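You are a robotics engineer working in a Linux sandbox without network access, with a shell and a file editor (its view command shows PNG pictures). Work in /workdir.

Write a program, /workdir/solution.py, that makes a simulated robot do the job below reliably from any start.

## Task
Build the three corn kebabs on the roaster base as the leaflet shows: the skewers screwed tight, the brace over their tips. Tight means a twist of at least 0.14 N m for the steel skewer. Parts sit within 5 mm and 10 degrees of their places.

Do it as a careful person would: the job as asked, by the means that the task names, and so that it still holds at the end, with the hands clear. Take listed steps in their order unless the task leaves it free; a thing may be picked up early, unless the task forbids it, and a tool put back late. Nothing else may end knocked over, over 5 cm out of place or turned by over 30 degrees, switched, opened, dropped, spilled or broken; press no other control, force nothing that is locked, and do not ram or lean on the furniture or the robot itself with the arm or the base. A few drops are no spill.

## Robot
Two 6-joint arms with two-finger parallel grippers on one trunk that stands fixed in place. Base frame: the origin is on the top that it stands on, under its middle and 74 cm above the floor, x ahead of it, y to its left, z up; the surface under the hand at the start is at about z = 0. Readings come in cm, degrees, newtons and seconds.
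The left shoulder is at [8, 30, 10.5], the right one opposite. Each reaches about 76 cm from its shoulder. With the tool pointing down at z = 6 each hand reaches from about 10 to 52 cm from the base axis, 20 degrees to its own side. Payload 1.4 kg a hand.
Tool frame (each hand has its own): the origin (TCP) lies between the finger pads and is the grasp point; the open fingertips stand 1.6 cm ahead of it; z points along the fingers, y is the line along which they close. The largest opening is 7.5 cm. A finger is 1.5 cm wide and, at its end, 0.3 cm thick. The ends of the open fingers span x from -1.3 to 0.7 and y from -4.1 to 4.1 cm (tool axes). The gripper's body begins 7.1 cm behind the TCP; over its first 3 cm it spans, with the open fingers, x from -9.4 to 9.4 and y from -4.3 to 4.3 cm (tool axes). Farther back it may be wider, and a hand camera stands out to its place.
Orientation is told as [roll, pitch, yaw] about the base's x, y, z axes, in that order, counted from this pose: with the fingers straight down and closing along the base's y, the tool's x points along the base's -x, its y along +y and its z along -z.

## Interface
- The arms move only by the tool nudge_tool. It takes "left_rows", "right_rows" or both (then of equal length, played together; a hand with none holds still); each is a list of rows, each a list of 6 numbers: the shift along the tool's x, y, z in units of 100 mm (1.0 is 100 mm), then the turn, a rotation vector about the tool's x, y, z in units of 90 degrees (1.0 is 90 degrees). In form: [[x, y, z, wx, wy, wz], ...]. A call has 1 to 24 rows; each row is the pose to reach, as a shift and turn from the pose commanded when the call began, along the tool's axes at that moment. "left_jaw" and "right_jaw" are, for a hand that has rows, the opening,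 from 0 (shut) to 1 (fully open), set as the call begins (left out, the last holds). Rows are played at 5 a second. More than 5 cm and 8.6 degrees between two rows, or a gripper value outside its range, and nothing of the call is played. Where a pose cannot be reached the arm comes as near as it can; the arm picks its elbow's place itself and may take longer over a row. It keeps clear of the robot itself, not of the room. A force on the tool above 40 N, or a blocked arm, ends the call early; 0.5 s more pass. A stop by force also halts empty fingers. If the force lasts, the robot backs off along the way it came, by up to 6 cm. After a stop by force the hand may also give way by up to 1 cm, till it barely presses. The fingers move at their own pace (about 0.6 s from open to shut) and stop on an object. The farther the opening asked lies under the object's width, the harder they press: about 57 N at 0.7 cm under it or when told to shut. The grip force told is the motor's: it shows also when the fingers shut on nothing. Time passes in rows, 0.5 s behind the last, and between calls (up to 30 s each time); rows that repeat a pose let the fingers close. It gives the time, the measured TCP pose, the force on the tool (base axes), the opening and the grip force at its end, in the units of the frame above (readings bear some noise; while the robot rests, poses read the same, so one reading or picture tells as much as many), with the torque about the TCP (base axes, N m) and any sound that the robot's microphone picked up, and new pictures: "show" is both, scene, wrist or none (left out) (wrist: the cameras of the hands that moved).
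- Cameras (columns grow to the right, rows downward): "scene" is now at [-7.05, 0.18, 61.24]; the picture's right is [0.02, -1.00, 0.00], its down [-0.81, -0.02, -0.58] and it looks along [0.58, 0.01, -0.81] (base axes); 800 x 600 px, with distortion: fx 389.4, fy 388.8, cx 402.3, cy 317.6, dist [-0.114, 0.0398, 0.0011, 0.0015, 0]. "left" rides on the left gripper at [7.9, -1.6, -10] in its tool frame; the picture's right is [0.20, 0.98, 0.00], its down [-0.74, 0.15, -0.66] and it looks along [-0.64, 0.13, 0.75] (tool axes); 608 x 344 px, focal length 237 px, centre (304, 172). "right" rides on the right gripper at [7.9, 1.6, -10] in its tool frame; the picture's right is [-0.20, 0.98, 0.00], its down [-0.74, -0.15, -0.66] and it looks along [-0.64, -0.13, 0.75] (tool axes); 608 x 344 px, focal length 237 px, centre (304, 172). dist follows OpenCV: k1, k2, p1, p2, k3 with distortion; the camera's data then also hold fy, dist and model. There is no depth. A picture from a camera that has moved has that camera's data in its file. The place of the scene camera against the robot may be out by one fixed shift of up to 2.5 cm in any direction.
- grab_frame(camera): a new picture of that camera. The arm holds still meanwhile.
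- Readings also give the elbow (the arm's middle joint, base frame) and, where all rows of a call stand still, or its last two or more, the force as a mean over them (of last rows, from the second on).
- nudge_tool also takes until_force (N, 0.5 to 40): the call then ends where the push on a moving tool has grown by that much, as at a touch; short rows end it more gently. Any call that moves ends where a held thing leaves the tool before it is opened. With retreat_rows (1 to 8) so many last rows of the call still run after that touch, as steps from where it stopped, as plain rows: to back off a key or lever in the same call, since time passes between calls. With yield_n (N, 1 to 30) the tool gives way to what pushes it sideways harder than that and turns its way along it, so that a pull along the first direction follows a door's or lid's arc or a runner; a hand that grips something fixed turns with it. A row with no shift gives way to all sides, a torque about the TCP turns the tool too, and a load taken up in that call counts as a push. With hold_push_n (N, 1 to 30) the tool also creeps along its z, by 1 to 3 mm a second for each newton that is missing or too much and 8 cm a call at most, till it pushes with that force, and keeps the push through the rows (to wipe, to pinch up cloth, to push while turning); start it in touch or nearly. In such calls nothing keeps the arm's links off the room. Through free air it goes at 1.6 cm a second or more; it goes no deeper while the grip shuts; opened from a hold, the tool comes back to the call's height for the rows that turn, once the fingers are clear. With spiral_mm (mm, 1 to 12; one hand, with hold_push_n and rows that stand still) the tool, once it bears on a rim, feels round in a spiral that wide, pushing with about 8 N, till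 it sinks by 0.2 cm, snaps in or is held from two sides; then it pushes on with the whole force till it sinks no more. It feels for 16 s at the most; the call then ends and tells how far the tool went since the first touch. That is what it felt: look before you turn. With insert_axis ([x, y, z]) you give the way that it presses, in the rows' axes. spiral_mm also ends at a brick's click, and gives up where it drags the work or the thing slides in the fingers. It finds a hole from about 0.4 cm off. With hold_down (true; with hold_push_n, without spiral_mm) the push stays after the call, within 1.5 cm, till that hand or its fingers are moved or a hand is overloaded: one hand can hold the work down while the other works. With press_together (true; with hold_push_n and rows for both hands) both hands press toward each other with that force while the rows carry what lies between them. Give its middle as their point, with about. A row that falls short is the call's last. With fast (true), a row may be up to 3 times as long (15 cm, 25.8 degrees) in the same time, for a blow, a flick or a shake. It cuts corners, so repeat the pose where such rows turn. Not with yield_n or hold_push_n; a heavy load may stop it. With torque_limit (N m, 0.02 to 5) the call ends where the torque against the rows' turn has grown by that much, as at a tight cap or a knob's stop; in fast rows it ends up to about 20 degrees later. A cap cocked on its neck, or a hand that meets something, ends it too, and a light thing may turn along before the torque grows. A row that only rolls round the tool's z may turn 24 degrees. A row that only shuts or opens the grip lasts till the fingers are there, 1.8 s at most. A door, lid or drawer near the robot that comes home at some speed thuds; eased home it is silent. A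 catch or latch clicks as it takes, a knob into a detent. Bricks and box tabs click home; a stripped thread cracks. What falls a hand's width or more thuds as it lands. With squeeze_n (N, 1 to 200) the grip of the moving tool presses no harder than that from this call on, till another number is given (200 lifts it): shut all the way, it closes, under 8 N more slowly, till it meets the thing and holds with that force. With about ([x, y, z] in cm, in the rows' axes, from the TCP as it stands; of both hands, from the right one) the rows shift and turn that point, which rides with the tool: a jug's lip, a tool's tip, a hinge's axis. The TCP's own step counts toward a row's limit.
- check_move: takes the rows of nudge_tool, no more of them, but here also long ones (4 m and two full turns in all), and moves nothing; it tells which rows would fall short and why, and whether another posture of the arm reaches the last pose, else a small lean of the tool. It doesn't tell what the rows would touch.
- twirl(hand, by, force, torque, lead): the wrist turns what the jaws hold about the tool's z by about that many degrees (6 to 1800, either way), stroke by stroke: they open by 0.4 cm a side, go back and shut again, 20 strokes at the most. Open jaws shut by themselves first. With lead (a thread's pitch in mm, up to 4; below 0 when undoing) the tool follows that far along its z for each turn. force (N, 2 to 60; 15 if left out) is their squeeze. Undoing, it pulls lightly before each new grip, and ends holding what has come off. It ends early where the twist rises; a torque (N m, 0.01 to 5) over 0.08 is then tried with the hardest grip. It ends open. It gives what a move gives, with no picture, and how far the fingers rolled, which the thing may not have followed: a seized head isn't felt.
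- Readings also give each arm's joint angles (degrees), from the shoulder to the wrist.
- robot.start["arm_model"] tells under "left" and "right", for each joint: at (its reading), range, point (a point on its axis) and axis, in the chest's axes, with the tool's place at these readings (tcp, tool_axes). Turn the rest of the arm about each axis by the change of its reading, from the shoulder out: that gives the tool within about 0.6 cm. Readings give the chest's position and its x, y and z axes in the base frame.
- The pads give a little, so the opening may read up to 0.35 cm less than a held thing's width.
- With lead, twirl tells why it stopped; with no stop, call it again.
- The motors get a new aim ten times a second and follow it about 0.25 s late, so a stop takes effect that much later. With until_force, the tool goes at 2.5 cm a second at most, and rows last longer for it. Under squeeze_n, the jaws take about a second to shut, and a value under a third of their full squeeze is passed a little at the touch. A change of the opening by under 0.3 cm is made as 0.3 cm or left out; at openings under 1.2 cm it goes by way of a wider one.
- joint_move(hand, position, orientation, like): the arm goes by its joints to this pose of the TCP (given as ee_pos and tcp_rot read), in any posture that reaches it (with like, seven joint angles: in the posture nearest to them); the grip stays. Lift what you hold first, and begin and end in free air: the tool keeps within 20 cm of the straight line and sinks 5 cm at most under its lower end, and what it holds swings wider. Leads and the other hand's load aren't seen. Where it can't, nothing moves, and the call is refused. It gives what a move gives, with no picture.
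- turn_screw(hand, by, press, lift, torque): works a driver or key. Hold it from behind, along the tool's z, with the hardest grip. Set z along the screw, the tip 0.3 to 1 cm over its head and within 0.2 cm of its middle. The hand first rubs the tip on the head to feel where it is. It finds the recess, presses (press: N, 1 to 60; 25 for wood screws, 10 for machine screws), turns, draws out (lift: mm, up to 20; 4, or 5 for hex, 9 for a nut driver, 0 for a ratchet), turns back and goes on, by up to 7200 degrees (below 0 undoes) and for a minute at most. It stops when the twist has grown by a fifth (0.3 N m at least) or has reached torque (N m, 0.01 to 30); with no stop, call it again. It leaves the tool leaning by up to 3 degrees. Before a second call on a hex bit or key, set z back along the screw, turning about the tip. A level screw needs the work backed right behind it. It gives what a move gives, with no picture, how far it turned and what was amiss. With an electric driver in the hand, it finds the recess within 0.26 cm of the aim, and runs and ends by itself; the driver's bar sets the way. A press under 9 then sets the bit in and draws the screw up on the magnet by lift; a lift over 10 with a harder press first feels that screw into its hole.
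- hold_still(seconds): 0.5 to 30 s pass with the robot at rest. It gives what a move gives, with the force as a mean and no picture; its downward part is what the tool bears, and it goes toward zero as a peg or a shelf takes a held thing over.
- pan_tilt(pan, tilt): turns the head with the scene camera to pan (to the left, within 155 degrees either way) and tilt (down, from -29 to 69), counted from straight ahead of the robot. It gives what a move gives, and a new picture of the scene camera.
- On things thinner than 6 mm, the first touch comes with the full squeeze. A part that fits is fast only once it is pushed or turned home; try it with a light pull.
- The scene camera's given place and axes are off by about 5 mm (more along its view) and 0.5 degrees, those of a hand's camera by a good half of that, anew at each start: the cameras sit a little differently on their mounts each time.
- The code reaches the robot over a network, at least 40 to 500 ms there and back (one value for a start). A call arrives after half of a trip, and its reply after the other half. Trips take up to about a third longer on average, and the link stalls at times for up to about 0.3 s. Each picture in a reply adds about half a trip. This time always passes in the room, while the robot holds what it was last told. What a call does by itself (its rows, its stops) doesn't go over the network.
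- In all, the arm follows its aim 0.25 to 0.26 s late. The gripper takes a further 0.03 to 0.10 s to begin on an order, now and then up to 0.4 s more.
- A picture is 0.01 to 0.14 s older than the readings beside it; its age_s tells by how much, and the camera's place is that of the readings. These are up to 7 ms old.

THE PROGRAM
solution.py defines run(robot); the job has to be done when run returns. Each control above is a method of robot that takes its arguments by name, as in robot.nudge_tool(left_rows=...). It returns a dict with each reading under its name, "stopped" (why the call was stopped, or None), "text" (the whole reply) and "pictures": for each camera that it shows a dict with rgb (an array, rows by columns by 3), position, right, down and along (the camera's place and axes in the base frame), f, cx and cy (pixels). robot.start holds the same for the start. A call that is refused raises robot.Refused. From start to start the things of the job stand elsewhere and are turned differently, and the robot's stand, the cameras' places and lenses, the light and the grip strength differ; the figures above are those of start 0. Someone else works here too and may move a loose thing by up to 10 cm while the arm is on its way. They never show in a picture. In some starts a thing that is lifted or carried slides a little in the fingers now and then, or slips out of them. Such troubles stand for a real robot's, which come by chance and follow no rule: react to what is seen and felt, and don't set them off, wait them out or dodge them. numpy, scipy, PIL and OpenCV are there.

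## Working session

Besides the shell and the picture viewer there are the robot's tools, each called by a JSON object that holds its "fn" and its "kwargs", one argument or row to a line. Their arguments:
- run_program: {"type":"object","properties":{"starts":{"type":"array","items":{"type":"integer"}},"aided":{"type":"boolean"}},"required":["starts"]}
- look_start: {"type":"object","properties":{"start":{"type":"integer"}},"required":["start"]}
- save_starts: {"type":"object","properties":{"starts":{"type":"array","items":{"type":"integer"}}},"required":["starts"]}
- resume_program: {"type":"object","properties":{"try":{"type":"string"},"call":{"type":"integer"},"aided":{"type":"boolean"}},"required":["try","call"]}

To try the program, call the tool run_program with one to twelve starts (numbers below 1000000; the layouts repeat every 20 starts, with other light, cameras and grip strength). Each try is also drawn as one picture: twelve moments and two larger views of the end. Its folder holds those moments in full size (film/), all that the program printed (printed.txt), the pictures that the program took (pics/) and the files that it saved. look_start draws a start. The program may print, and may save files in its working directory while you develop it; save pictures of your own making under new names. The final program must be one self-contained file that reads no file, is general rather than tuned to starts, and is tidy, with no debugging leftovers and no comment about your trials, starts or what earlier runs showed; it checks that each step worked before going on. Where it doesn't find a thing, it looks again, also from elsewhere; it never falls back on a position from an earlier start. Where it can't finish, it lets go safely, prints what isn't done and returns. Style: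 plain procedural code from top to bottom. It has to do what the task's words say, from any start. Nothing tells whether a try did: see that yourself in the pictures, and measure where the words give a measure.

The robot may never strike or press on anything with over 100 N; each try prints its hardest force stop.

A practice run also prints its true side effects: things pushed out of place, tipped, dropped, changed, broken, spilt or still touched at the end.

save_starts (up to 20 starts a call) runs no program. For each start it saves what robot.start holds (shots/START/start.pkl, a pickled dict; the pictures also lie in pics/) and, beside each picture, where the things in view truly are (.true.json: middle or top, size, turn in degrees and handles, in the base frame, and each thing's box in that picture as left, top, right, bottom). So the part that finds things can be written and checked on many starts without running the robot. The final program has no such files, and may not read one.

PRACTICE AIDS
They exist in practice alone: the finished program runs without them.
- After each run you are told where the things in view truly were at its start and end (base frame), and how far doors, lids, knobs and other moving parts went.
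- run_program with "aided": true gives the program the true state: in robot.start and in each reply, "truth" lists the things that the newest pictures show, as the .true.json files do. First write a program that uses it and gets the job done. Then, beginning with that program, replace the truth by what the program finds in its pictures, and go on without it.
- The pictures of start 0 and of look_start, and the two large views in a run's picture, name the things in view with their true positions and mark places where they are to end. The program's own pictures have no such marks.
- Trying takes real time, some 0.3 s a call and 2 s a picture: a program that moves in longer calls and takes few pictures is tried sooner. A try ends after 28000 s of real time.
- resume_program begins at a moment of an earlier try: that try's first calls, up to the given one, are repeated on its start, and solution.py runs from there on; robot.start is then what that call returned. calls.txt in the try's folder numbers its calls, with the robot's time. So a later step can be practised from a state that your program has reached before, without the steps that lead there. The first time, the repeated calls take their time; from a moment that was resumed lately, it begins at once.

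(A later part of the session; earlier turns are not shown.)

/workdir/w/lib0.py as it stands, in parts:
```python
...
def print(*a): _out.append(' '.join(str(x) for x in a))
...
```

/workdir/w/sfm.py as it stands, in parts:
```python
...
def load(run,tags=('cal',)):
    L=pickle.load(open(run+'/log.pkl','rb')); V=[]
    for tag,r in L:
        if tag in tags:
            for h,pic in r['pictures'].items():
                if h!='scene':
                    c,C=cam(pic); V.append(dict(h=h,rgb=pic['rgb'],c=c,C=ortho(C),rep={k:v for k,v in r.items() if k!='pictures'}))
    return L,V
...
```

```bash
cd /workdir; cat src/a_kin.py src/b_view.py
```

```text
"""Builds the three corn kebabs: skewers screwed on, four layers of rounds, the brace on top.

Lengths are in cm, angles in degrees, forces in N. A pose is (point, 3x3 matrix of axes).
"""
from types import SimpleNamespace

import cv2
import numpy as np
from scipy import sparse
from scipy.sparse.csgraph import connected_components
from scipy.sparse.linalg import spsolve
from scipy.spatial.transform import Rotation

HANDS = ("left", "right")
SIDE = {"left": 1, "right": -1}
UP = np.array([0.0, 0.0, 1.0])
TOOL_DOWN = np.diag([-1.0, 1.0, -1.0])
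JOINT_LOW = np.array([-148.0, -88, 2, -88, -88, -118])
JOINT_HIGH = np.array([148.0, 118, 175, 88, 88, 118])
FULL_OPEN = 7.5

S = SimpleNamespace()  # what the program knows about the robot and the table


# ---------------------------------------------------------------- geometry and kinematics

def unit(v):
    return v / np.maximum(np.linalg.norm(v, axis=-1, keepdims=True), 1e-9)


def norm(v):
    return float(np.linalg.norm(v))


def turn(vector):
    """The matrix of a rotation vector."""
    return Rotation.from_rotvec(vector, degrees=True).as_matrix()


def turn_of(matrix):
    return Rotation.from_matrix(matrix).as_rotvec(degrees=True)


def about(axis, angle):
    """The turn about the base's x (0), y (1) or z (2)."""
    c, s = np.cos(np.radians(angle)), np.sin(np.radians(angle))
    i, j = (axis + 1) % 3, (axis + 2) % 3
    m = np.eye(3)
    m[i, i], m[i, j], m[j, i], m[j, j] = c, -s, s, c
    return m


def heading(angle):
    return np.array([np.cos(np.radians(angle)), np.sin(np.radians(angle)), 0.0])


def bearing(v):
    return float(np.degrees(np.arctan2(v[1], v[0])))


def wrap(angle, period=360):
    return (angle + period / 2) % period - period / 2


def tool_axes(yaw, pitch, roll=0.0):
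    """The fingers point down, swung by pitch toward the heading yaw; the camera trails."""
    return about(2, yaw) @ about(1, -pitch) @ about(0, roll) @ TOOL_DOWN


def shoulder(hand):
    return np.array([6.0, 30.0 * SIDE[hand], 10.5])


def linkage(hand, q):
    """The shoulder, elbow, wrist pitch joint, wrist and TCP, and the tool's axes."""
    swing = about(2, q[0])
    first = shoulder(hand) + 2 * swing[:, 0]
    elbow = first + swing @ about(1, q[1]) @ [0, 0, 26.4]
    knuckle = elbow + swing @ about(1, q[1] + q[2] - 90) @ [24.5, 0, 6]
    axes = swing @ about(1, q[1] + q[2] + q[3] - 180)
    wrist = knuckle - 7.4 * axes[:, 2]
    axes = axes @ about(0, q[4]) @ about(2, q[5]) @ TOOL_DOWN
    return np.array([first, elbow, knuckle, wrist, wrist + axes @ [4.4, 0, 16.63]]), axes


def forward(hand, q):
    points, axes = linkage(hand, q)
    return points[4], axes


def inverse(hand, point, axes):
    """The six joint angles for a pose; beyond reach the elbow's angle is out of its range."""
    wrist = point - axes @ [4.4, 0, 16.63] - shoulder(hand)
    swing = bearing(wrist)
    z = about(2, -swing) @ axes[:, 2]
    pitch, side = np.arctan2(-z[0], -z[2]), np.degrees(np.arcsin(np.clip(z[1], -1, 1)))
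    rest = (about(2, swing) @ about(1, np.degrees(pitch)) @ about(0, side) @ TOOL_DOWN).T @ axes
    out, high = norm(wrist[:2]) - 2 + 7.4 * np.sin(pitch), wrist[2] + 7.4 * np.cos(pitch)
    upper, fore, crook = 26.4, np.hypot(24.5, 6), np.arctan2(6, 24.5)
    cosine = (out ** 2 + high ** 2 - upper ** 2 - fore ** 2) / (2 * upper * fore)
    bend = np.arccos(np.clip(cosine, -1, 1))
    lift = np.arctan2(out, high) - np.arctan2(fore * np.sin(bend), upper + fore * np.cos(bend))
    lift, elbow, pitch = np.degrees([lift, bend + crook, pitch])
    return np.array([swing, lift, elbow if cosine < 0.97 else -90.0, pitch + 180 - lift - elbow,
                     side, -bearing(rest[:, 0])])


def joint_error(hand, q, fault):
    """How far the joints truly lie from their readings: fixed offsets, and sag under the weight."""
    points, axes = linkage(hand, q)
    middles = np.vstack([(points[:3] + points[1:4]) / 2, points[3] + 6 * axes[:, 2]])
    weights = np.array([13.0, 10, 4.5, 11])
    load = [weights[j:] @ (middles[j:] - points[j]) @ heading(q[0]) / 100 for j in range(3)]
    load += [weights[3] * 0.06 * (axes[:, 2] @ heading(q[0] + 90)) * -1]
    return fault[:6] + np.r_[0, fault[6:10] * load, 0]


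def true_pose(hand, q, fault=None):
    """Where the tool truly is at the joint readings q."""
    fault = S.fault[hand] if fault is None else fault
    point, axes = forward(hand, q + joint_error(hand, q, fault))
    tilt = turn(fault[13:16])
    return shoulder(hand) + fault[10:13] + tilt @ (point - shoulder(hand)), tilt @ axes


def joints_for(hand, point, axes):
    """The joint readings at which the tool truly has this pose."""
    fault = S.fault[hand]
    tilt = turn(fault[13:16]).T
    q = inverse(hand, shoulder(hand) + tilt @ (point - shoulder(hand) - fault[10:13]), tilt @ axes)
    return q - joint_error(hand, q, fault)


def joint_room(q):
    return float(min((q - JOINT_LOW).min(), (JOINT_HIGH - q).min()))


# ---------------------------------------------------------------- pictures, and fitting shapes to them

# The right hand's camera and the straight edges of its open gripper, in tool axes.
# The left hand is the mirror image. The first five edges ride with the finger at -y.
CAMERA_EYE = np.array([7.86, 1.63, -10.01])
CAMERA_AXES = turn([-29.499, -36.244, 96.816])
GRIPPER_EDGES = np.array([
    [0.88, -3.90, 0.82, 0.86, -4.32, -1.43], [0.88, -4.41, -1.78, 0.88, -5.74, -4.90],
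    [0.84, -5.88, -5.32, 0.84, -5.88, -6.94], [-0.59, -3.72, 1.12, -4.19, -3.72, -3.77],
    [0.78, -2.62, -6.51, 0.77, -0.68, -6.51], [0.85, 3.92, 0.72, 0.86, 4.29, -1.35],
    [0.84, 4.45, -1.83, 0.88, 5.98, -5.56], [0.84, 6.05, -5.75, 0.86, 6.03, -6.31],
    [-1.02, 3.71, 1.51, -4.97, 3.77, -5.07], [-0.06, 0.24, -7.12, -0.05, 2.78, -7.12]]).reshape(-1, 2, 3)
FINGER = np.array([[0.9, 0, 1.6], [-0.9, 0, 1.6], [-3.4, 0, -2.6], [-9.4, 0, -5.6], [-9.4, 0, -7.1], [0.9, 0, -7.1],
                   [0.9, 0.3, 1.6], [0.9, 0.7, -1.5], [0.9, 2.3, -5.3], [0.9, 2.3, -7.1], [-9.4, 2.3, -7.1]])


def mirror(hand):
    return np.array([1.0, -SIDE[hand], 1.0])


def camera_on_tool(hand, mount):
    flip = mirror(hand)
    return CAMERA_EYE * flip + mount[:3], turn(mount[3:6]) @ (flip[:, None] * CAMERA_AXES * [flip[1], 1, 1])


def project(view, points):
    local = (np.asarray(points) - view.eye) @ view.axes
    return local[..., :2] / np.maximum(local[..., 2:], 0.5) * view.f + view.middle


def rays(view, pixels):
    flat = (np.asarray(pixels, float) - view.middle) / view.f
    return unit(np.concatenate([flat, np.ones_like(flat[..., :1])], -1) @ view.axes.T)


def at_height(view, pixels, height):
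    ray = rays(view, pixels)
    return view.eye + ray * (height - view.eye[2]) / np.minimum(ray[..., 2:], -1e-3)


def sample(image, pixels):
    """The image's values at an array of pixel places (zero outside)."""
    pixels = np.asarray(pixels, np.float32)
    grid = pixels.reshape(-1, pixels.shape[-2], 2)
    values = [cv2.remap(image, part, None, cv2.INTER_LINEAR) for part in np.array_split(grid, len(grid) // 30000 + 1)]
    return np.concatenate(values).reshape(pixels.shape[:-1] + image.shape[2:])


def make_view(name, picture, q=None, opening=None):
    """A picture, free of distortion, with the pose of its camera."""
    rgb, middle = picture["rgb"], np.array([picture["cx"], picture["cy"]]) - 0.5
    free = np.ones(rgb.shape[:2], np.float32)
    if picture.get("dist") is not None:
        lens = np.array([[picture["f"], 0, middle[0]], [0, picture["fy"], middle[1]], [0, 0, 1]])
        plain = np.array([[picture["f"], 0, middle[0]], [0, picture["f"], middle[1]], [0, 0, 1]])
        maps = cv2.initUndistortRectifyMap(lens, np.array(picture["dist"]), None, plain, rgb.shape[1::-1], cv2.CV_32FC1)
        rgb, free = cv2.remap(rgb, *maps, cv2.INTER_CUBIC), cv2.remap(free, *maps, cv2.INTER_NEAREST)
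    left, _, right = np.linalg.svd(np.array([picture["right"], picture["down"], picture["along"]]).T)
    view = SimpleNamespace(name=name, rgb=rgb, image=cv2.GaussianBlur(rgb.astype(np.float32), (0, 0), 0.5),
                           free=free, middle=middle, q=q, opening=opening, fields={},
                           told=(np.array(picture["position"], float), left @ right, picture["f"]))
    place_view(view)
    return view


def camera_pose(view, fault, slack=0.0):
    """The eye, axes and focal length of a view, given the faults of its arm or of the head."""
    eye, axes, f = view.told
    if view.name == "scene":
        return eye + fault[:3], turn(fault[3:6]) @ axes, f
    point, tool = true_pose(view.name, view.q + slack, fault)
    eye, axes = camera_on_tool(view.name, fault[16:22])
    return point + tool @ eye, tool @ axes, f * (1 + fault[22])


def place_view(view, slack=0.0):
    view.eye, view.axes, view.f = camera_pose(view, S.fault[view.name], slack)
    if view.name in HANDS:
        view.tool = true_pose(view.name, view.q + slack)
        view.free = np.ones_like(view.free)
        slider = [[x, y - view.opening / 2, z] for x in (0.9, -2) for y in (-2.3, 3.9) for z in (-6.4, -8)]
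        body = [[x, y, z] for x in (0, -9) for y in (-4.5, 4.5) for z in (-7.0, -8.7)]
        fingers = [(FINGER + [0, view.opening / 2, 0]) * [1, side, 1] for side in (1, -1)]
        for part in fingers + [np.array(slider), np.array(body)]:
            outline = project(view, view.tool[0] + (part * mirror(view.name)) @ view.tool[1].T)
            cv2.fillConvexPoly(view.free, cv2.convexHull(np.round(outline).astype(np.int32)), 0)
        view.free = cv2.erode(view.free, np.ones((3, 3)))
        view.fields = {}


def rim(centre, axis, radius, eye, part="all", count=16):
    """Points on a circle: all of it, or the arc that is near to or far from the eye."""
    toward = eye - centre - axis * ((eye - centre) @ axis) + 1e-6
    first = unit(toward)
    limit = np.arccos(min(radius / norm(toward), 0.99))
    if part == "all":
        angles = np.linspace(-np.pi, np.pi, 2 * count, endpoint=False)
    elif part == "near":
        angles = np.linspace(-0.9, 0.9, count) * limit
    else:
        angles = np.pi + np.linspace(-0.95, 0.95, count) * (np.pi - limit)
    return centre + radius * (np.outer(np.cos(angles), first) + np.outer(np.sin(angles), np.cross(axis, first)))


def flanks(foot, axis, radius, low, high, eye, count=6):
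    """The two straight outlines of a cylinder."""
    across = unit(np.cross(axis, eye - foot)) * radius
    line = foot + np.outer(np.linspace(low, high, count), axis)
    return [line + across, line - across]


def outline(view, shape, x):
    """The pixels of a shape's curves, their normals and where each curve ends."""
    curves = [project(view, curve) for curve in shape(x, view)]
    normals = [unit(np.gradient(curve, axis=0)[:, ::-1] * [1, -1]) for curve in curves]
    return np.vstack(curves), np.vstack(normals), np.cumsum([len(curve) for curve in curves])


def nearest_edges(view, shape, x, span):
    """For each point of the outline, the edge of the picture across it, and that edge's weight."""
    pixels, normals, ends = outline(view, shape, x)
    steps = np.arange(-span - 1, span + 1.01, 0.5)
    places = pixels[:, None] + steps[:, None] * normals[:, None]
    profiles = sample(view.image, places)
    slopes = np.split(profiles[:, 2:] - profiles[:, :-2], ends[:-1])
    slopes = np.linalg.norm(np.vstack([cv2.blur(part, (1, 3), borderType=cv2.BORDER_REPLICATE) for part in slopes]), axis=2)
    peaks = (slopes[:, 1:-1] >= slopes[:, 2:]) & (slopes[:, 1:-1] >= slopes[:, :-2])
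    best = (peaks * np.sqrt(slopes[:, 1:-1]) * np.exp(-0.5 * (steps[2:-2] / span) ** 2)).argmax(1)
    before, top, after = (slopes[np.arange(len(best)), best + k] for k in range(3))
    offsets = steps[best + 2] + 0.25 * np.clip((before - after) / (before - 2 * top + after - 1e-6), -2, 2)
    seen = sample(view.free, places).min(1) > 0.99
    return pixels + offsets[:, None] * normals, normals, seen * peaks.any(1) * np.clip((top - 3) / 12, 0, 1), seen


def fit(views, shape, start, spread, spans=(4, 3, 2, 1.5), prior=None):
    """The parameters that lay a shape's curves on the pictures' edges, and the share that then lies on one."""
    x, spread = np.array(start, float), np.array(spread, float)
    prior = x.copy() if prior is None else prior
    loose = np.flatnonzero(spread)
    for span in spans:
        targets, normals, weights, seen = map(np.concatenate, zip(*[nearest_edges(v, shape, x, span) for v in views]))
        trials = np.vstack([x, x + 0.01 * np.diag(spread)[loose]])
        pixels = np.array([np.vstack([project(v, np.vstack(shape(trial, v))) for v in views]) for trial in trials])
        slope = ((pixels[1:] - pixels[0]) * normals).sum(2).T * 100
        gap = ((targets - pixels[0]) * normals).sum(1)
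        step = np.zeros(len(loose))
        for _ in range(4):
            weighted = slope.T * weights / (1 + ((gap - slope @ step) * 3 / span) ** 2)
            step = np.linalg.solve(weighted @ slope + np.eye(len(loose)),
                                   weighted @ gap - (x - prior)[loose] / spread[loose])
        x[loose] += step * spread[loose]
    return x, float((weights * (abs(gap - slope @ step) < 0.8)).sum() / max(seen.sum(), 0.2 * len(seen)))


def edge_field(view, blur):
    """The direction of the edges near each pixel (as a doubled angle), of length 1 at a clear edge."""
    if blur not in view.fields:
        gx, gy = cv2.Sobel(view.image, cv2.CV_32F, 1, 0) / 8, cv2.Sobel(view.image, cv2.CV_32F, 0, 1) / 8
        xx, xy, yy = (gx * gx).sum(2), (gx * gy).sum(2), (gy * gy).sum(2)
        field = np.dstack([xx - yy, 2 * xy]) * (view.free / (xx + yy + 60))[..., None]
        view.fields[blur] = cv2.GaussianBlur(field, (0, 0), blur)
    return view.fields[blur]


def lattice(*ranges):
    """All combinations of offsets; a range is (reach, step), or 0 for none."""
    axes = [np.arange(-r[0], r[0] + 1e-6, r[1]) if r else [0.0] for r in ranges]
    return np.stack(np.meshgrid(*axes, indexing="ij"), -1).reshape(-1, len(ranges))


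def match(views, shape, x, offsets, blur=1.0):
    """How well the shape lies along edges at each of these small changes of its parameters."""
    x, used, total = np.array(x, float), np.flatnonzero(offsets.any(0)), 0
    for view in views:
        pixels, normals, _ = outline(view, shape, x)
        slope = [project(view, np.vstack(shape(x + 0.01 * np.eye(len(x))[k], view))) - pixels for k in used]
        places = pixels + np.tensordot(offsets[:, used], np.array(slope).reshape(len(used), len(pixels), 2) * 100, 1)
        field = sample(edge_field(view, blur), places)
        total = total + (field[..., 0] * (normals[:, 0] ** 2 - normals[:, 1] ** 2)
                         + field[..., 1] * 2 * normals[:, 0] * normals[:, 1]).mean(1)
    return total / len(views)


def search(views, shape, x, offsets, blur=1.0):
    scores = match(views, shape, x, offsets, blur)
    return x + offsets[scores.argmax()], float(scores.max())
```

```bash
cd /workdir; cat src/c_cal.py; cat w/dev.py; cat w/lib0.py
```

```text
# ---------------------------------------------------------------- calibration

# How large the faults may be. An arm: joint offsets, sag, place and tilt of its foot,
# shift and turn of its camera, focal length. The head: shift and turn of its camera.
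ARM_SPREAD = np.array([1.5] * 3 + [3] * 3 + [0.08, 0.08, 0.4, 0.8] + [0.1] * 3 + [0.1] * 3 + [0.05] * 3 + [0.15] * 3 + [0.003])
HEAD_SPREAD = np.array([1.5] * 3 + [0.7] * 3)
JOINT_SLACK = np.array([0.13, 0.08, 0.08, 0.08, 0.08, 0.08])


def find_mount(hand, views):
    """How the camera sits on the hand, from the edges of the open fingers."""
    eye, axes = camera_on_tool(hand, np.zeros(6))
    image = np.median([view.image for view in views], axis=0)
    still = SimpleNamespace(image=image, free=np.ones(image.shape[:2], np.float32), fields={},
                            eye=eye, axes=axes, f=views[0].told[2], middle=views[0].middle)
    lines = [np.linspace(a, b, 14) for a, b in GRIPPER_EDGES * mirror(hand)]

    def shape(x, view):
        return [(line - eye - x[:3]) @ turn(x[3:]) + eye for line in lines]

    x, _ = search([still], shape, np.zeros(6), lattice((0.9, 0.06), (0.9, 0.06), (0.9, 0.06), 0, 0, 0), 1.5)
    return fit([still], shape, x, [0.3] * 6)[0]


def feature_tracks(views):
    """Spots that several pictures show: rows of (view, spot, column, row), and the spots' places."""
    sift = cv2.SIFT_create(1200, contrastThreshold=0.015, enable_precise_upscale=True)
    pixels, marks = [], []
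    for view in views:
        mask = cv2.erode(view.free, np.ones((15, 15))).astype(np.uint8)
        keys, found = sift.detectAndCompute(cv2.cvtColor(view.rgb, cv2.COLOR_RGB2GRAY), mask)
        small = [k for k, key in enumerate(keys) if key.size < 12]
        pixels.append(np.array([keys[k].pt for k in small]).reshape(-1, 2))
        marks.append(np.sqrt(found[small] / found[small].sum(1, keepdims=True)) if small else np.zeros((0, 128)))
    first = np.cumsum([0] + [len(p) for p in pixels])
    links = []
    for i, j in zip(*np.tril_indices(len(views), -1)):
        if min(len(marks[i]), len(marks[j])) < 15:
            continue
        gaps = 1 - marks[i] @ marks[j].T
        two = np.partition(gaps, 1, axis=1)
        partner = gaps.argmin(1)
        own = np.flatnonzero((two[:, 0] < 0.6 * two[:, 1]) & (gaps.argmin(0)[partner] == np.arange(len(gaps))))
        if len(own) < 12:
            continue
        flat = [(pixels[k][chosen] - views[k].middle) / views[k].f for k, chosen in ((i, own), (j, partner[own]))]
        _, agree = cv2.findEssentialMat(*flat, np.eye(3), cv2.RANSAC, 0.999, 0.003)
        if agree is not None and agree.sum() >= 12:
            own = own[agree.ravel() > 0]
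            links += zip(first[i] + own, first[j] + partner[own])
    graph = sparse.coo_matrix((np.ones(len(links)), np.array(links, int).reshape(-1, 2).T), shape=(first[-1],) * 2)
    labels = connected_components(graph, directed=False)[1]
    owner = np.repeat(np.arange(len(views)), np.diff(first))
    lines = np.vstack([rays(view, p) for view, p in zip(views, pixels)])
    eyes, pixels = np.array([view.eye for view in views])[owner], np.vstack(pixels)
    rows, spots = [], []
    for label in np.flatnonzero(np.bincount(labels) >= 3):
        track = np.flatnonzero(labels == label)
        across = np.eye(3) - lines[track, :, None] * lines[track, None, :]
        if len(set(owner[track])) < 0.9 * len(track) or np.linalg.eigvalsh(across.mean(0))[0] < 0.005:
            continue
        spot = np.linalg.solve(across.sum(0), np.einsum("nij,nj->i", across, eyes[track]))
        if norm(spot - [40, 0, 10]) < 65 and (((spot - eyes[track]) * lines[track]).sum(1) > 5).all():
            rows += [(owner[k], len(spots), *pixels[k]) for k in track]
            spots.append(spot)
    return np.array(rows), np.array(spots)


def calibrate(views):
    """Finds the faults of both arms and of the head's camera with which all the pictures agree."""
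    for hand in HANDS:
        S.fault[hand][16:22] = find_mount(hand, [view for view in views if view.name == hand])
    for view in views:
        place_view(view)
    rows, spots = feature_tracks(views)
    if len(spots) < 40:
        return False
    which, spot, count = rows[:, 0].astype(int), rows[:, 1].astype(int), len(rows)
    prior = np.concatenate([S.fault["left"], S.fault["right"], S.fault["scene"], np.zeros(6 * len(views))])
    spread = np.concatenate([ARM_SPREAD, ARM_SPREAD, HEAD_SPREAD, np.tile(JOINT_SLACK, len(views))])
    faults = dict(zip(HANDS + ("scene",), np.split(np.arange(2 * len(ARM_SPREAD) + 6), len(ARM_SPREAD) * np.array([1, 2]))))
    slacks = np.arange(len(prior) - 6 * len(views), len(prior)).reshape(-1, 6)
    x = prior.copy()
    for scale in (20, 10, 6, 4, 3, 2, 1.5, 1, 1, 0.7, 0.5, 0.5, 0.5):
        poses, chain = [], np.zeros((7 * len(views), len(x)))
        for i, view in enumerate(views):
            poses.append(camera_pose(view, x[faults[view.name]], x[slacks[i]]))
            for k in np.r_[faults[view.name], slacks[i]]:
                y = x.copy()
                y[k] += 0.01 * spread[k]
                eye, axes, f = camera_pose(view, y[faults[view.name]], y[slacks[i]])
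                change = np.r_[eye - poses[i][0], np.radians(turn_of(axes @ poses[i][1].T)), f - poses[i][2]]
                chain[7 * i:7 * i + 7, k] = 100 * change
        eyes, axes, f = (np.array(part)[which] for part in zip(*poses))
        reach = spots[spot] - eyes
        local = np.einsum("nij,ni->nj", axes, reach)
        flat = local[:, :2] / local[:, 2:]
        miss = flat * f[:, None] + np.array([view.middle for view in views])[which] - rows[:, 2:]
        weight = 2 / np.sqrt(1 + (miss ** 2).sum(1) / scale ** 2) * (np.linalg.norm(miss, axis=1) < 5 * scale)
        by_spot = np.concatenate([np.tile(np.eye(2), (count, 1, 1)), -flat[..., None]], 2) @ axes.transpose(0, 2, 1)
        by_spot *= (f / local[:, 2])[:, None, None]
        by_view = np.concatenate([-by_spot, np.cross(by_spot, reach[:, None]), flat[..., None]], 2)
        by_view, by_spot = (sparse.bsr_matrix((block * weight[:, None, None], index, np.arange(count + 1)),
                                              shape=(2 * count, block.shape[2] * size)).tocsr()
                            for block, index, size in ((by_view, which, len(views)), (by_spot, spot, len(spots))))
        whole = sparse.hstack([by_view @ sparse.csr_matrix(chain), by_spot])
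        hold = np.r_[np.ones(len(x)), np.full(spots.size, 0.01)]
        pull = np.r_[(x - prior) / spread, np.zeros(spots.size)]
        step = -spsolve((whole.T @ whole + sparse.diags(hold)).tocsc(),
                        whole.T @ (miss * weight[:, None]).ravel() + pull)
        x += step[:len(x)] * spread
        spots += step[len(x):].reshape(-1, 3)
    for name in faults:
        S.fault[name] = x[faults[name]]
    for view, slack in zip(views, slacks):
        place_view(view, x[slack])
    S.spots = spots[np.bincount(spot, np.linalg.norm(miss, axis=1) < 0.7, len(spots)) >= 3]
    note("calibrated", len(S.spots), "spots", np.percentile(np.linalg.norm(miss, axis=1), [50, 75]), "slack", x[slacks[[v.name != "scene" for v in views]]].std(0))  #dev
    return np.median(np.linalg.norm(miss, axis=1)) < 0.8

import pickle,glob,sys,time
for f in sorted(glob.glob('/workdir/src/[a-y]_*.py')): exec(compile(open(f).read(),f,'exec'))
np.set_printoptions(precision=2,suppress=True,linewidth=200)
note=print
def fresh(): S.fault={'left':np.zeros(23),'right':np.zeros(23),'scene':np.zeros(6)}
def rq(r,h): return inverse(h,np.array(r[h+'_ee_pos']),Rotation.from_euler('xyz',r[h+'_tcp_rot'],degrees=True).as_matrix()@TOOL_DOWN)
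def overlay(v,curves,size=300,pad=1.3,gam=0.7,txt=''):
    U=project(v,np.vstack(curves));u=(U.min(0)+U.max(0))/2;s=size/((U.max(0)-U.min(0)).max()*pad)
    M=np.array([[s,0,size/2-u[0]*s],[0,s,size/2-u[1]*s]])
    im=cv2.warpAffine(v.rgb[...,::-1],M,(size,size),flags=cv2.INTER_CUBIC);im=((im/255.)**gam*255).astype(np.uint8)
    for p in (U-u)*s+size/2: cv2.circle(im,(int(round(p[0])),int(round(p[1]))),1,(255,0,255),-1)
    cv2.putText(im,txt,(2,12),0,.45,(255,0,0),1)
    return im
def sheet(ims,cols=6,out='/workdir/w/o.png'):
    ims=list(ims)
    while len(ims)%cols: ims.append(ims[0]*0)
    cv2.imwrite(out,np.vstack([np.hstack(ims[i:i+cols]) for i in range(0,len(ims),cols)]))
import time, pickle
import numpy as np, cv2
from scipy.spatial.transform import Rotation as Rot
np.set_printoptions(precision=2,suppress=True,linewidth=200)
R0=np.diag([-1.,1,-1])
def rpy(r,p,y): return Rot.from_euler('xyz',[r,p,y],degrees=True).as_matrix()@R0
def rv(v): return Rot.from_rotvec(v,degrees=True).as_matrix()
def lg(R): return Rot.from_matrix(R).as_rotvec(degrees=True)
BASE={'left':np.array([6.,30,10.5]),'right':np.array([6.,-30,10.5])}
LO=np.array([-148,-88,2,-88,-88,-118.]);HI=np.array([148,118,175,88,88,118.])
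def ik(h,p,R):
    W=np.array(p)-4.4*R[:,0]-16.63*R[:,2]-BASE[h]
    a=np.arctan2(W[1],W[0]); A=rv([0,0,np.degrees(a)]); z=A.T@R[:,2]
    ph=np.arctan2(-z[0],-z[2]); s=np.arcsin(np.clip(z[1],-1,1))
    B=A@rv([0,np.degrees(ph),0])@rv([np.degrees(s),0,0])@R0
    M=B.T@R; roll=-np.arctan2(M[1,0],M[0,0])
    r=np.hypot(W[0],W[1])-2+7.4*np.sin(ph); zz=W[2]+7.4*np.cos(ph)
    L1,L2=26.4,np.hypot(24.5,6); d=np.hypot(r,zz)
    c=(d*d-L1*L1-L2*L2)/(2*L1*L2)
    if abs(c)>1: return None
    e=np.arccos(c); q2=np.arctan2(r,zz)-np.arctan2(L2*np.sin(e),L1+L2*np.cos(e))
    q3=e+np.arctan2(6,24.5); q4=ph+np.pi-q2-q3
    return np.degrees([a,q2,q3,q4,s,roll])
def margin(h,p,R):
    q=ik(h,p,R)
    return -99 if q is None else min((q-LO).min(),(HI-q).min())
def azim(h,p): return np.degrees(np.arctan2(p[1]-BASE[h][1],p[0]-6))
LOG=[]
class S: pass
st=S()
def pose(rep,h): return np.array(rep[h+'_ee_pos']), rpy(*rep[h+'_tcp_rot'])
def init(robot):
    st.r=robot; st.last=robot.start
    st.cmd={h:pose(robot.start,h) for h in ('left','right')}
    LOG.append(('start',robot.start))
def rows_to(h,p,R,step=4.0,astep=8.0):
    p0,Ra=st.cmd[h]
    d=Ra.T@(np.array(p,float)-p0); w=lg(Ra.T@R)
    n=int(max(1,np.ceil(np.linalg.norm(d)/step),np.ceil(np.linalg.norm(w)/astep)))
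    m=min(margin(h,p0+Ra@d*k/n,Ra@rv(w*k/n)) for k in range(1,n+1))
    if m<0: print('  !!unreachable',h,p,m)
    return [list(d*k/n/10)+list(w*k/n/90) for k in range(1,n+1)]
def report(tag,h,rep):
    p,R=st.cmd[h]; q,Q=pose(rep,h)
    print(tag,h[0],'t',rep['time'],'cmd',np.round(p,2),'err',np.round(q-p,2),np.round(lg(Q@R.T),1),'F',rep[h+'_ft_force'],'T',rep[h+'_wrist_torque'],'w',rep[h+'_width'],rep[h+'_gripper_force'],rep['stopped'] or '')
    st.last=rep;LOG.append((tag,rep))
    extra=[l for l in rep['text'].split('\n') if not l.startswith(('time','left_','right_','chest','head','left joints','right joints','stopped'))]
    if extra: print('   >>',extra)
    if rep['stopped']: st.cmd[h]=(q,Q)
def move(h,p,R,show='none',tag='',step=4.0,astep=8.0,hold=0,jaw=None,**kw):
    p=np.array(p,float)
    rows=rows_to(h,p,R,step,astep)
    if len(rows)+hold>24:
        p0,Ra=st.cmd[h]
        move(h,(p0+p)/2,Ra@rv(lg(Ra.T@R)/2),step=step,astep=astep,jaw=jaw)
        return move(h,p,R,show,tag,step,astep,hold,jaw,**kw)
    rows+=[rows[-1]]*hold
    if jaw is not None: kw[h+'_jaw']=jaw
    rep=st.r.nudge_tool(**{h+'_rows':[[float(x) for x in r] for r in rows]},show=show,**kw)
    st.cmd[h]=(p,R)
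    report(tag,h,rep)
    return rep
def grab(c,tag=''):
    r=st.r.grab_frame(camera=c); r2=dict(st.last); r2['pictures']=r['pictures']; r2['truth']=r.get('truth'); LOG.append((tag,r2)); return r2
def dump(): pickle.dump(LOG,open('log.pkl','wb'))
import builtins
_out=[]
def print(*a): _out.append(' '.join(str(x) for x in a))
def dump():
    pickle.dump(LOG,open('log.pkl','wb')); open('out.txt','w').write('\n'.join(_out))
def chain(h,q):
    A=rv([0,0,q[0]]);b=BASE[h]; sh=b+A@[2,0,0]
    el=sh+A@rv([0,q[1],0])@[0,0,26.4]; w4=el+A@rv([0,q[1]+q[2]-90,0])@[24.5,0,6]
    A4=A@rv([0,q[1]+q[2]+q[3]-180,0]); W=w4+A4@[0,0,-7.4]
    R=A4@rv([q[4],0,0])@rv([0,0,q[5]])@R0
    return W+4.4*R[:,0]+16.63*R[:,2],R
def play(h,poses,tag='',**kw):
    p0,Ra=st.cmd[h]
    rows=[[float(x) for x in np.r_[Ra.T@(p-p0)/10,lg(Ra.T@R)/90]] for p,R in poses]
    if 'jaw' in kw: kw[h+'_jaw']=kw.pop('jaw')
    rep=st.r.nudge_tool(**{h+'_rows':rows},**kw);st.cmd[h]=poses[-1];report(tag,h,rep)
    print('      dq',ik(h,*pose(rep,h))-ik(h,*poses[-1]));return rep
```

View /workdir/start0/pics/000_scene.png

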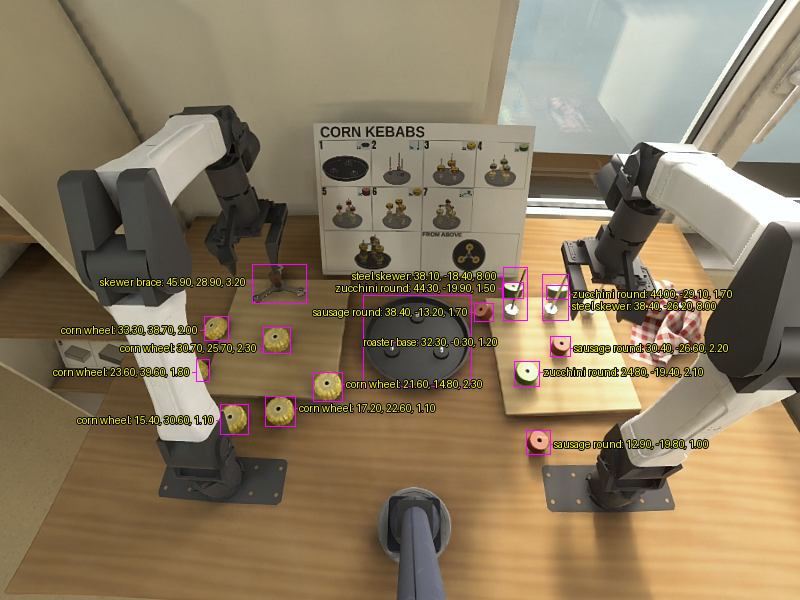

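```bash
cd /workdir; cat w/cal1.py w/e3.py w/efit.py; python3 -c "
import json
d=json.load(open('shots/0/pics/000_scene.true.json')) if 0 else None
import glob;print(glob.glob('shots/0/*')+glob.glob('shots/0/pics/*'))"; ls runs/003_start0; cat w/mm.py
```

```text
exec(open('w/lib0.py').read())
import sys
def project(pic,P,dR=np.eye(3),dt=0):
    C=dR@np.array([pic['right'],pic['down'],pic['along']]).T
    X=(np.atleast_2d(P)-pic['position']-dt)@C
    return X[:,:2]/X[:,2:]*pic['f']+[pic['cx'],pic['cy']],X[:,2]
L=pickle.load(open(sys.argv[1]+'/log.pkl','rb'))
T=L[0][1]['truth']
P=[];N=[]
for t in T:
    if t['name'].split()[0] in('corn','zucchini','sausage'):
        P.append(np.array(t['centre'])+[0,0,t['size'][2]/2]);N.append(t['name'])
P=np.array(P)
k=0;ims=[]
for tag,r in L:
    if tag!='cal' : continue
    for h,pic in r['pictures'].items():
        if h=='scene': continue
        im=pic['rgb'][...,::-1].copy()
        uv,z=project(pic,P)
        for u,zz in zip(uv,z):
            if zz>0: cv2.drawMarker(im,tuple(int(x) for x in u),(255,0,255),0,10,1)
        ims.append(im)
s=[ims[i] for i in (0,5,10,20,32,37,45,52,57)]
cv2.imwrite('w/o.png',np.vstack([np.hstack(s[i:i+3]) for i in (0,3,6)]))
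def run(robot):
    init(robot);h='left'
    import os
    builtins.print(os.getcwd(),os.path.exists('/workdir/NOTES.md'))
    p,R=np.array([36,15,14.]),rpy(0,-25,-25)
    r=robot.joint_move(hand=h,position=[float(x) for x in p],orientation=[0,-25,-25]);st.cmd[h]=(p,R);report('jm',h,r)
    for k in range(3): play(h,[(p,R)]*3,'hold')
    report('still',h,robot.hold_still(seconds=3))
    for ax in range(3):
        e=np.eye(3)[ax]
        for d in (.1,.2,.3,.4,.5,.4,.3,.2,.1,0,-.1,0): play(h,[(p+e*d,R)],'s%d'%ax)
    rng=np.random.default_rng(1)
    for mode in ('plain','slow','dith'):
        for k in range(6):
            p0=st.cmd[h][0];p1=p+rng.uniform(-2,2,3);q=ik(h,p1,R)
            if mode=='plain': play(h,[(p1,R)],mode)
            if mode=='slow': play(h,[(p1+(p0-p1)*f,R) for f in (.5,.25,.12,.06,.03,0,0)],mode)
            if mode=='dith': play(h,[(p1,R)]+[chain(h,q+a*np.array([1,1,-1,1,1,1])) for a in (1.2,1.2,-.9,-.9,.7,.7,-.55,-.55,.4,.4,-.3,-.3,.2,0)],mode)
    dump()
UP=np.array([0,0,1.])
def unit(v): return v/np.linalg.norm(v,axis=-1,keepdims=True)
def proj(v,P):
    X=(np.asarray(P)-v['eye'])@v['axes']
    return X[...,:2]/np.maximum(X[...,2:],0.5)*v['f']+v['mid']
def arc(c,ax,r,eye,part,n=24):
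    """part: 'all','near','far'"""
    d=eye-c; a=d-ax*(d@ax); D=np.linalg.norm(a); a=a/D; b=np.cross(ax,a)
    lim=np.arccos(min(r/D,0.99))
    t={'all':np.linspace(-np.pi,np.pi,2*n,endpoint=False),'near':np.linspace(-lim,lim,n)*0.9,'far':np.pi+np.linspace(-1,1,n)*(np.pi-lim)*0.95}[part]
    return c+r*(np.cos(t)[:,None]*a+np.sin(t)[:,None]*b)
def flanks(c,ax,r,z0,z1,eye,n=6):
    b=unit(np.cross(ax,eye-c)); t=np.linspace(z0,z1,n)[:,None]
    return [c+ax*t+s*r*b for s in (1,-1)]
def edges(v,curves,span):
    uv=[proj(v,c) for c in curves]
    nr=[unit(np.gradient(u,axis=0)[:,::-1]*[1,-1]+1e-9) for u in uv]
    U=np.vstack(uv);N=np.vstack(nr);s=np.arange(-span-1,span+1.01,0.5)
    G=(U[:,None]+s[None,:,None]*N[:,None]).astype(np.float32)
    prof=cv2.remap(v['img'],G[...,0],G[...,1],cv2.INTER_LINEAR,borderMode=cv2.BORDER_REPLICATE)
    ok=cv2.remap(v['free'],G[...,0],G[...,1],cv2.INTER_NEAREST).min(1)>0
    d=prof[:,2:]-prof[:,:-2];k=0
    for u in uv:
        d[k:k+len(u)]=cv2.blur(d[k:k+len(u)],(1,3),borderType=cv2.BORDER_REPLICATE);k+=len(u)
    g=np.linalg.norm(d,axis=2);s=s[1:-1]
    pk=(g[:,1:-1]>=g[:,2:])&(g[:,1:-1]>=g[:,:-2])
    sc=pk*np.sqrt(g[:,1:-1])*np.exp(-0.5*(s[1:-1]/span)**2);j=sc.argmax(1)+1;I=np.arange(len(g))
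    a,b,c=g[I,j-1],g[I,j],g[I,j+1]
    off=s[j]+0.25*np.clip((a-c)/(a-2*b+c-1e-6),-2,2)
    w=ok*pk.any(1)*np.clip((b-3)/12,0,1)
    return U+off[:,None]*N,N,w
def fit(views,model,x0,sd,spans=(5,3,2,1.5,1.5)):
    x0=np.array(x0,float);x=x0.copy();sd=np.array(sd,float)
    pts=lambda x:np.vstack([proj(v,np.vstack(model(x,v['eye']))) for v in views])
    for span in spans:
        E=[edges(v,model(x,v['eye']),span) for v in views]
        T,N,w=(np.concatenate(a) for a in zip(*E));U=pts(x)
        J=np.array([((pts(x+e)-U)*N).sum(1)*100 for e in np.diag(sd)*0.01]).T
        r=((T-U)*N).sum(1);d=np.zeros(len(x))
        for k in range(4):
            W=w/(1+((r-J@d)/(span/3))**2)
            d=np.linalg.solve((J.T*W)@J+np.eye(len(x)),(J.T*W)@r-(x-x0)/sd)
        x=x+d*sd
    return x,(w*(abs(r-J@d)<0.8)).mean()
def overlay(v,curves,size=300,pad=1.3,gam=0.7):
    U=proj(v,np.vstack(curves));u=(U.min(0)+U.max(0))/2;s=size/((U.max(0)-U.min(0)).max()*pad)
    M=np.array([[s,0,size/2-u[0]*s],[0,s,size/2-u[1]*s]])
    im=cv2.warpAffine(v['rgb'][...,::-1],M,(size,size),flags=cv2.INTER_CUBIC);im=((im/255.)**gam*255).astype(np.uint8)
    for p in (U-u)*s+size/2: cv2.circle(im,(int(round(p[0])),int(round(p[1]))),1,(255,0,255),-1)
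    return im
def tensor(v,blur):
    key=('T',blur)
    if key not in v:
        gx=cv2.Sobel(v['img'],cv2.CV_32F,1,0)/8;gy=cv2.Sobel(v['img'],cv2.CV_32F,0,1)/8
        T=np.dstack([(gx*gx).sum(2),(gx*gy).sum(2),(gy*gy).sum(2)])
        m=T[...,0]+T[...,2]
        v[key]=cv2.GaussianBlur(np.dstack([T[...,0]-T[...,2],2*T[...,1]])*((v['free']>0)/(m+60))[...,None].astype(np.float32),(0,0),blur)
    return v[key]
def scores(views,model,x0,D,blur=1.0):
    x0=np.array(x0,float);tot=0
    for v in views:
        uv=[proj(v,c) for c in model(x0,v['eye'])];U=np.vstack(uv)
        t=np.vstack([unit(np.gradient(u,axis=0)+1e-9) for u in uv])
        use=np.where(D.any(0))[0]
        J=np.array([(proj(v,np.vstack(model(x0+0.01*np.eye(len(x0))[k],v['eye'])))-U).ravel()*100 for k in use])
        G=(U+(D[:,use]@J).reshape(len(D),-1,2)).astype(np.float32)
        T=cv2.remap(tensor(v,blur),G[...,0],G[...,1],cv2.INTER_LINEAR)
        tot=tot+(T[...,0]*(t[:,1]**2-t[:,0]**2)-T[...,1]*2*t[:,0]*t[:,1]).mean(1)
    return tot/len(views)
def grid(*ax): return np.stack(np.meshgrid(*[np.arange(-a[0],a[0]+1e-6,a[1]) if a else [0] for a in ax],indexing='ij'),-1).reshape(-1,len(ax))
def search(views,model,x0,D,blur=1.0):
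    s=scores(views,model,x0,D,blur);return x0+D[s.argmax()],s.max()
['shots/0/start.pkl', 'shots/0/pics', 'shots/0/pics/000_scene.png', 'shots/0/pics/000_left.json', 'shots/0/pics/000_left.png', 'shots/0/pics/000_scene.json', 'shots/0/pics/000_scene.true.json', 'shots/0/pics/000_right.true.json', 'shots/0/pics/000_right.png', 'shots/0/pics/000_left.true.json', 'shots/0/pics/000_right.json']
calls.txt
film
film.png
log.pkl
pics
printed.txt
sfm.pkl
solution.py
import sys,cv2,numpy as np,os
# mm.py out scale cols files...
out,sc,cols=sys.argv[1],float(sys.argv[2]),int(sys.argv[3])
ims=[]
for f in sys.argv[4:]:
    crop=None
    if ':' in f: f,c=f.split(':'); crop=[int(x) for x in c.split(',')]
    im=cv2.imread(f)
    if crop: im=im[crop[1]:crop[3],crop[0]:crop[2]]
    im=cv2.resize(im,None,fx=sc,fy=sc,interpolation=cv2.INTER_CUBIC if sc>1 else cv2.INTER_AREA)
    cv2.putText(im,os.path.basename(f)[:-4],(4,14),0,0.5,(0,0,255),1); ims.append(im)
H=max(i.shape[0] for i in ims);W=max(i.shape[1] for i in ims)
rows=(len(ims)+cols-1)//cols
o=np.zeros((rows*H,cols*W,3),np.uint8)
for k,i in enumerate(ims): o[k//cols*H:k//cols*H+i.shape[0],k%cols*W:k%cols*W+i.shape[1]]=i
cv2.imwrite(out,o)
```

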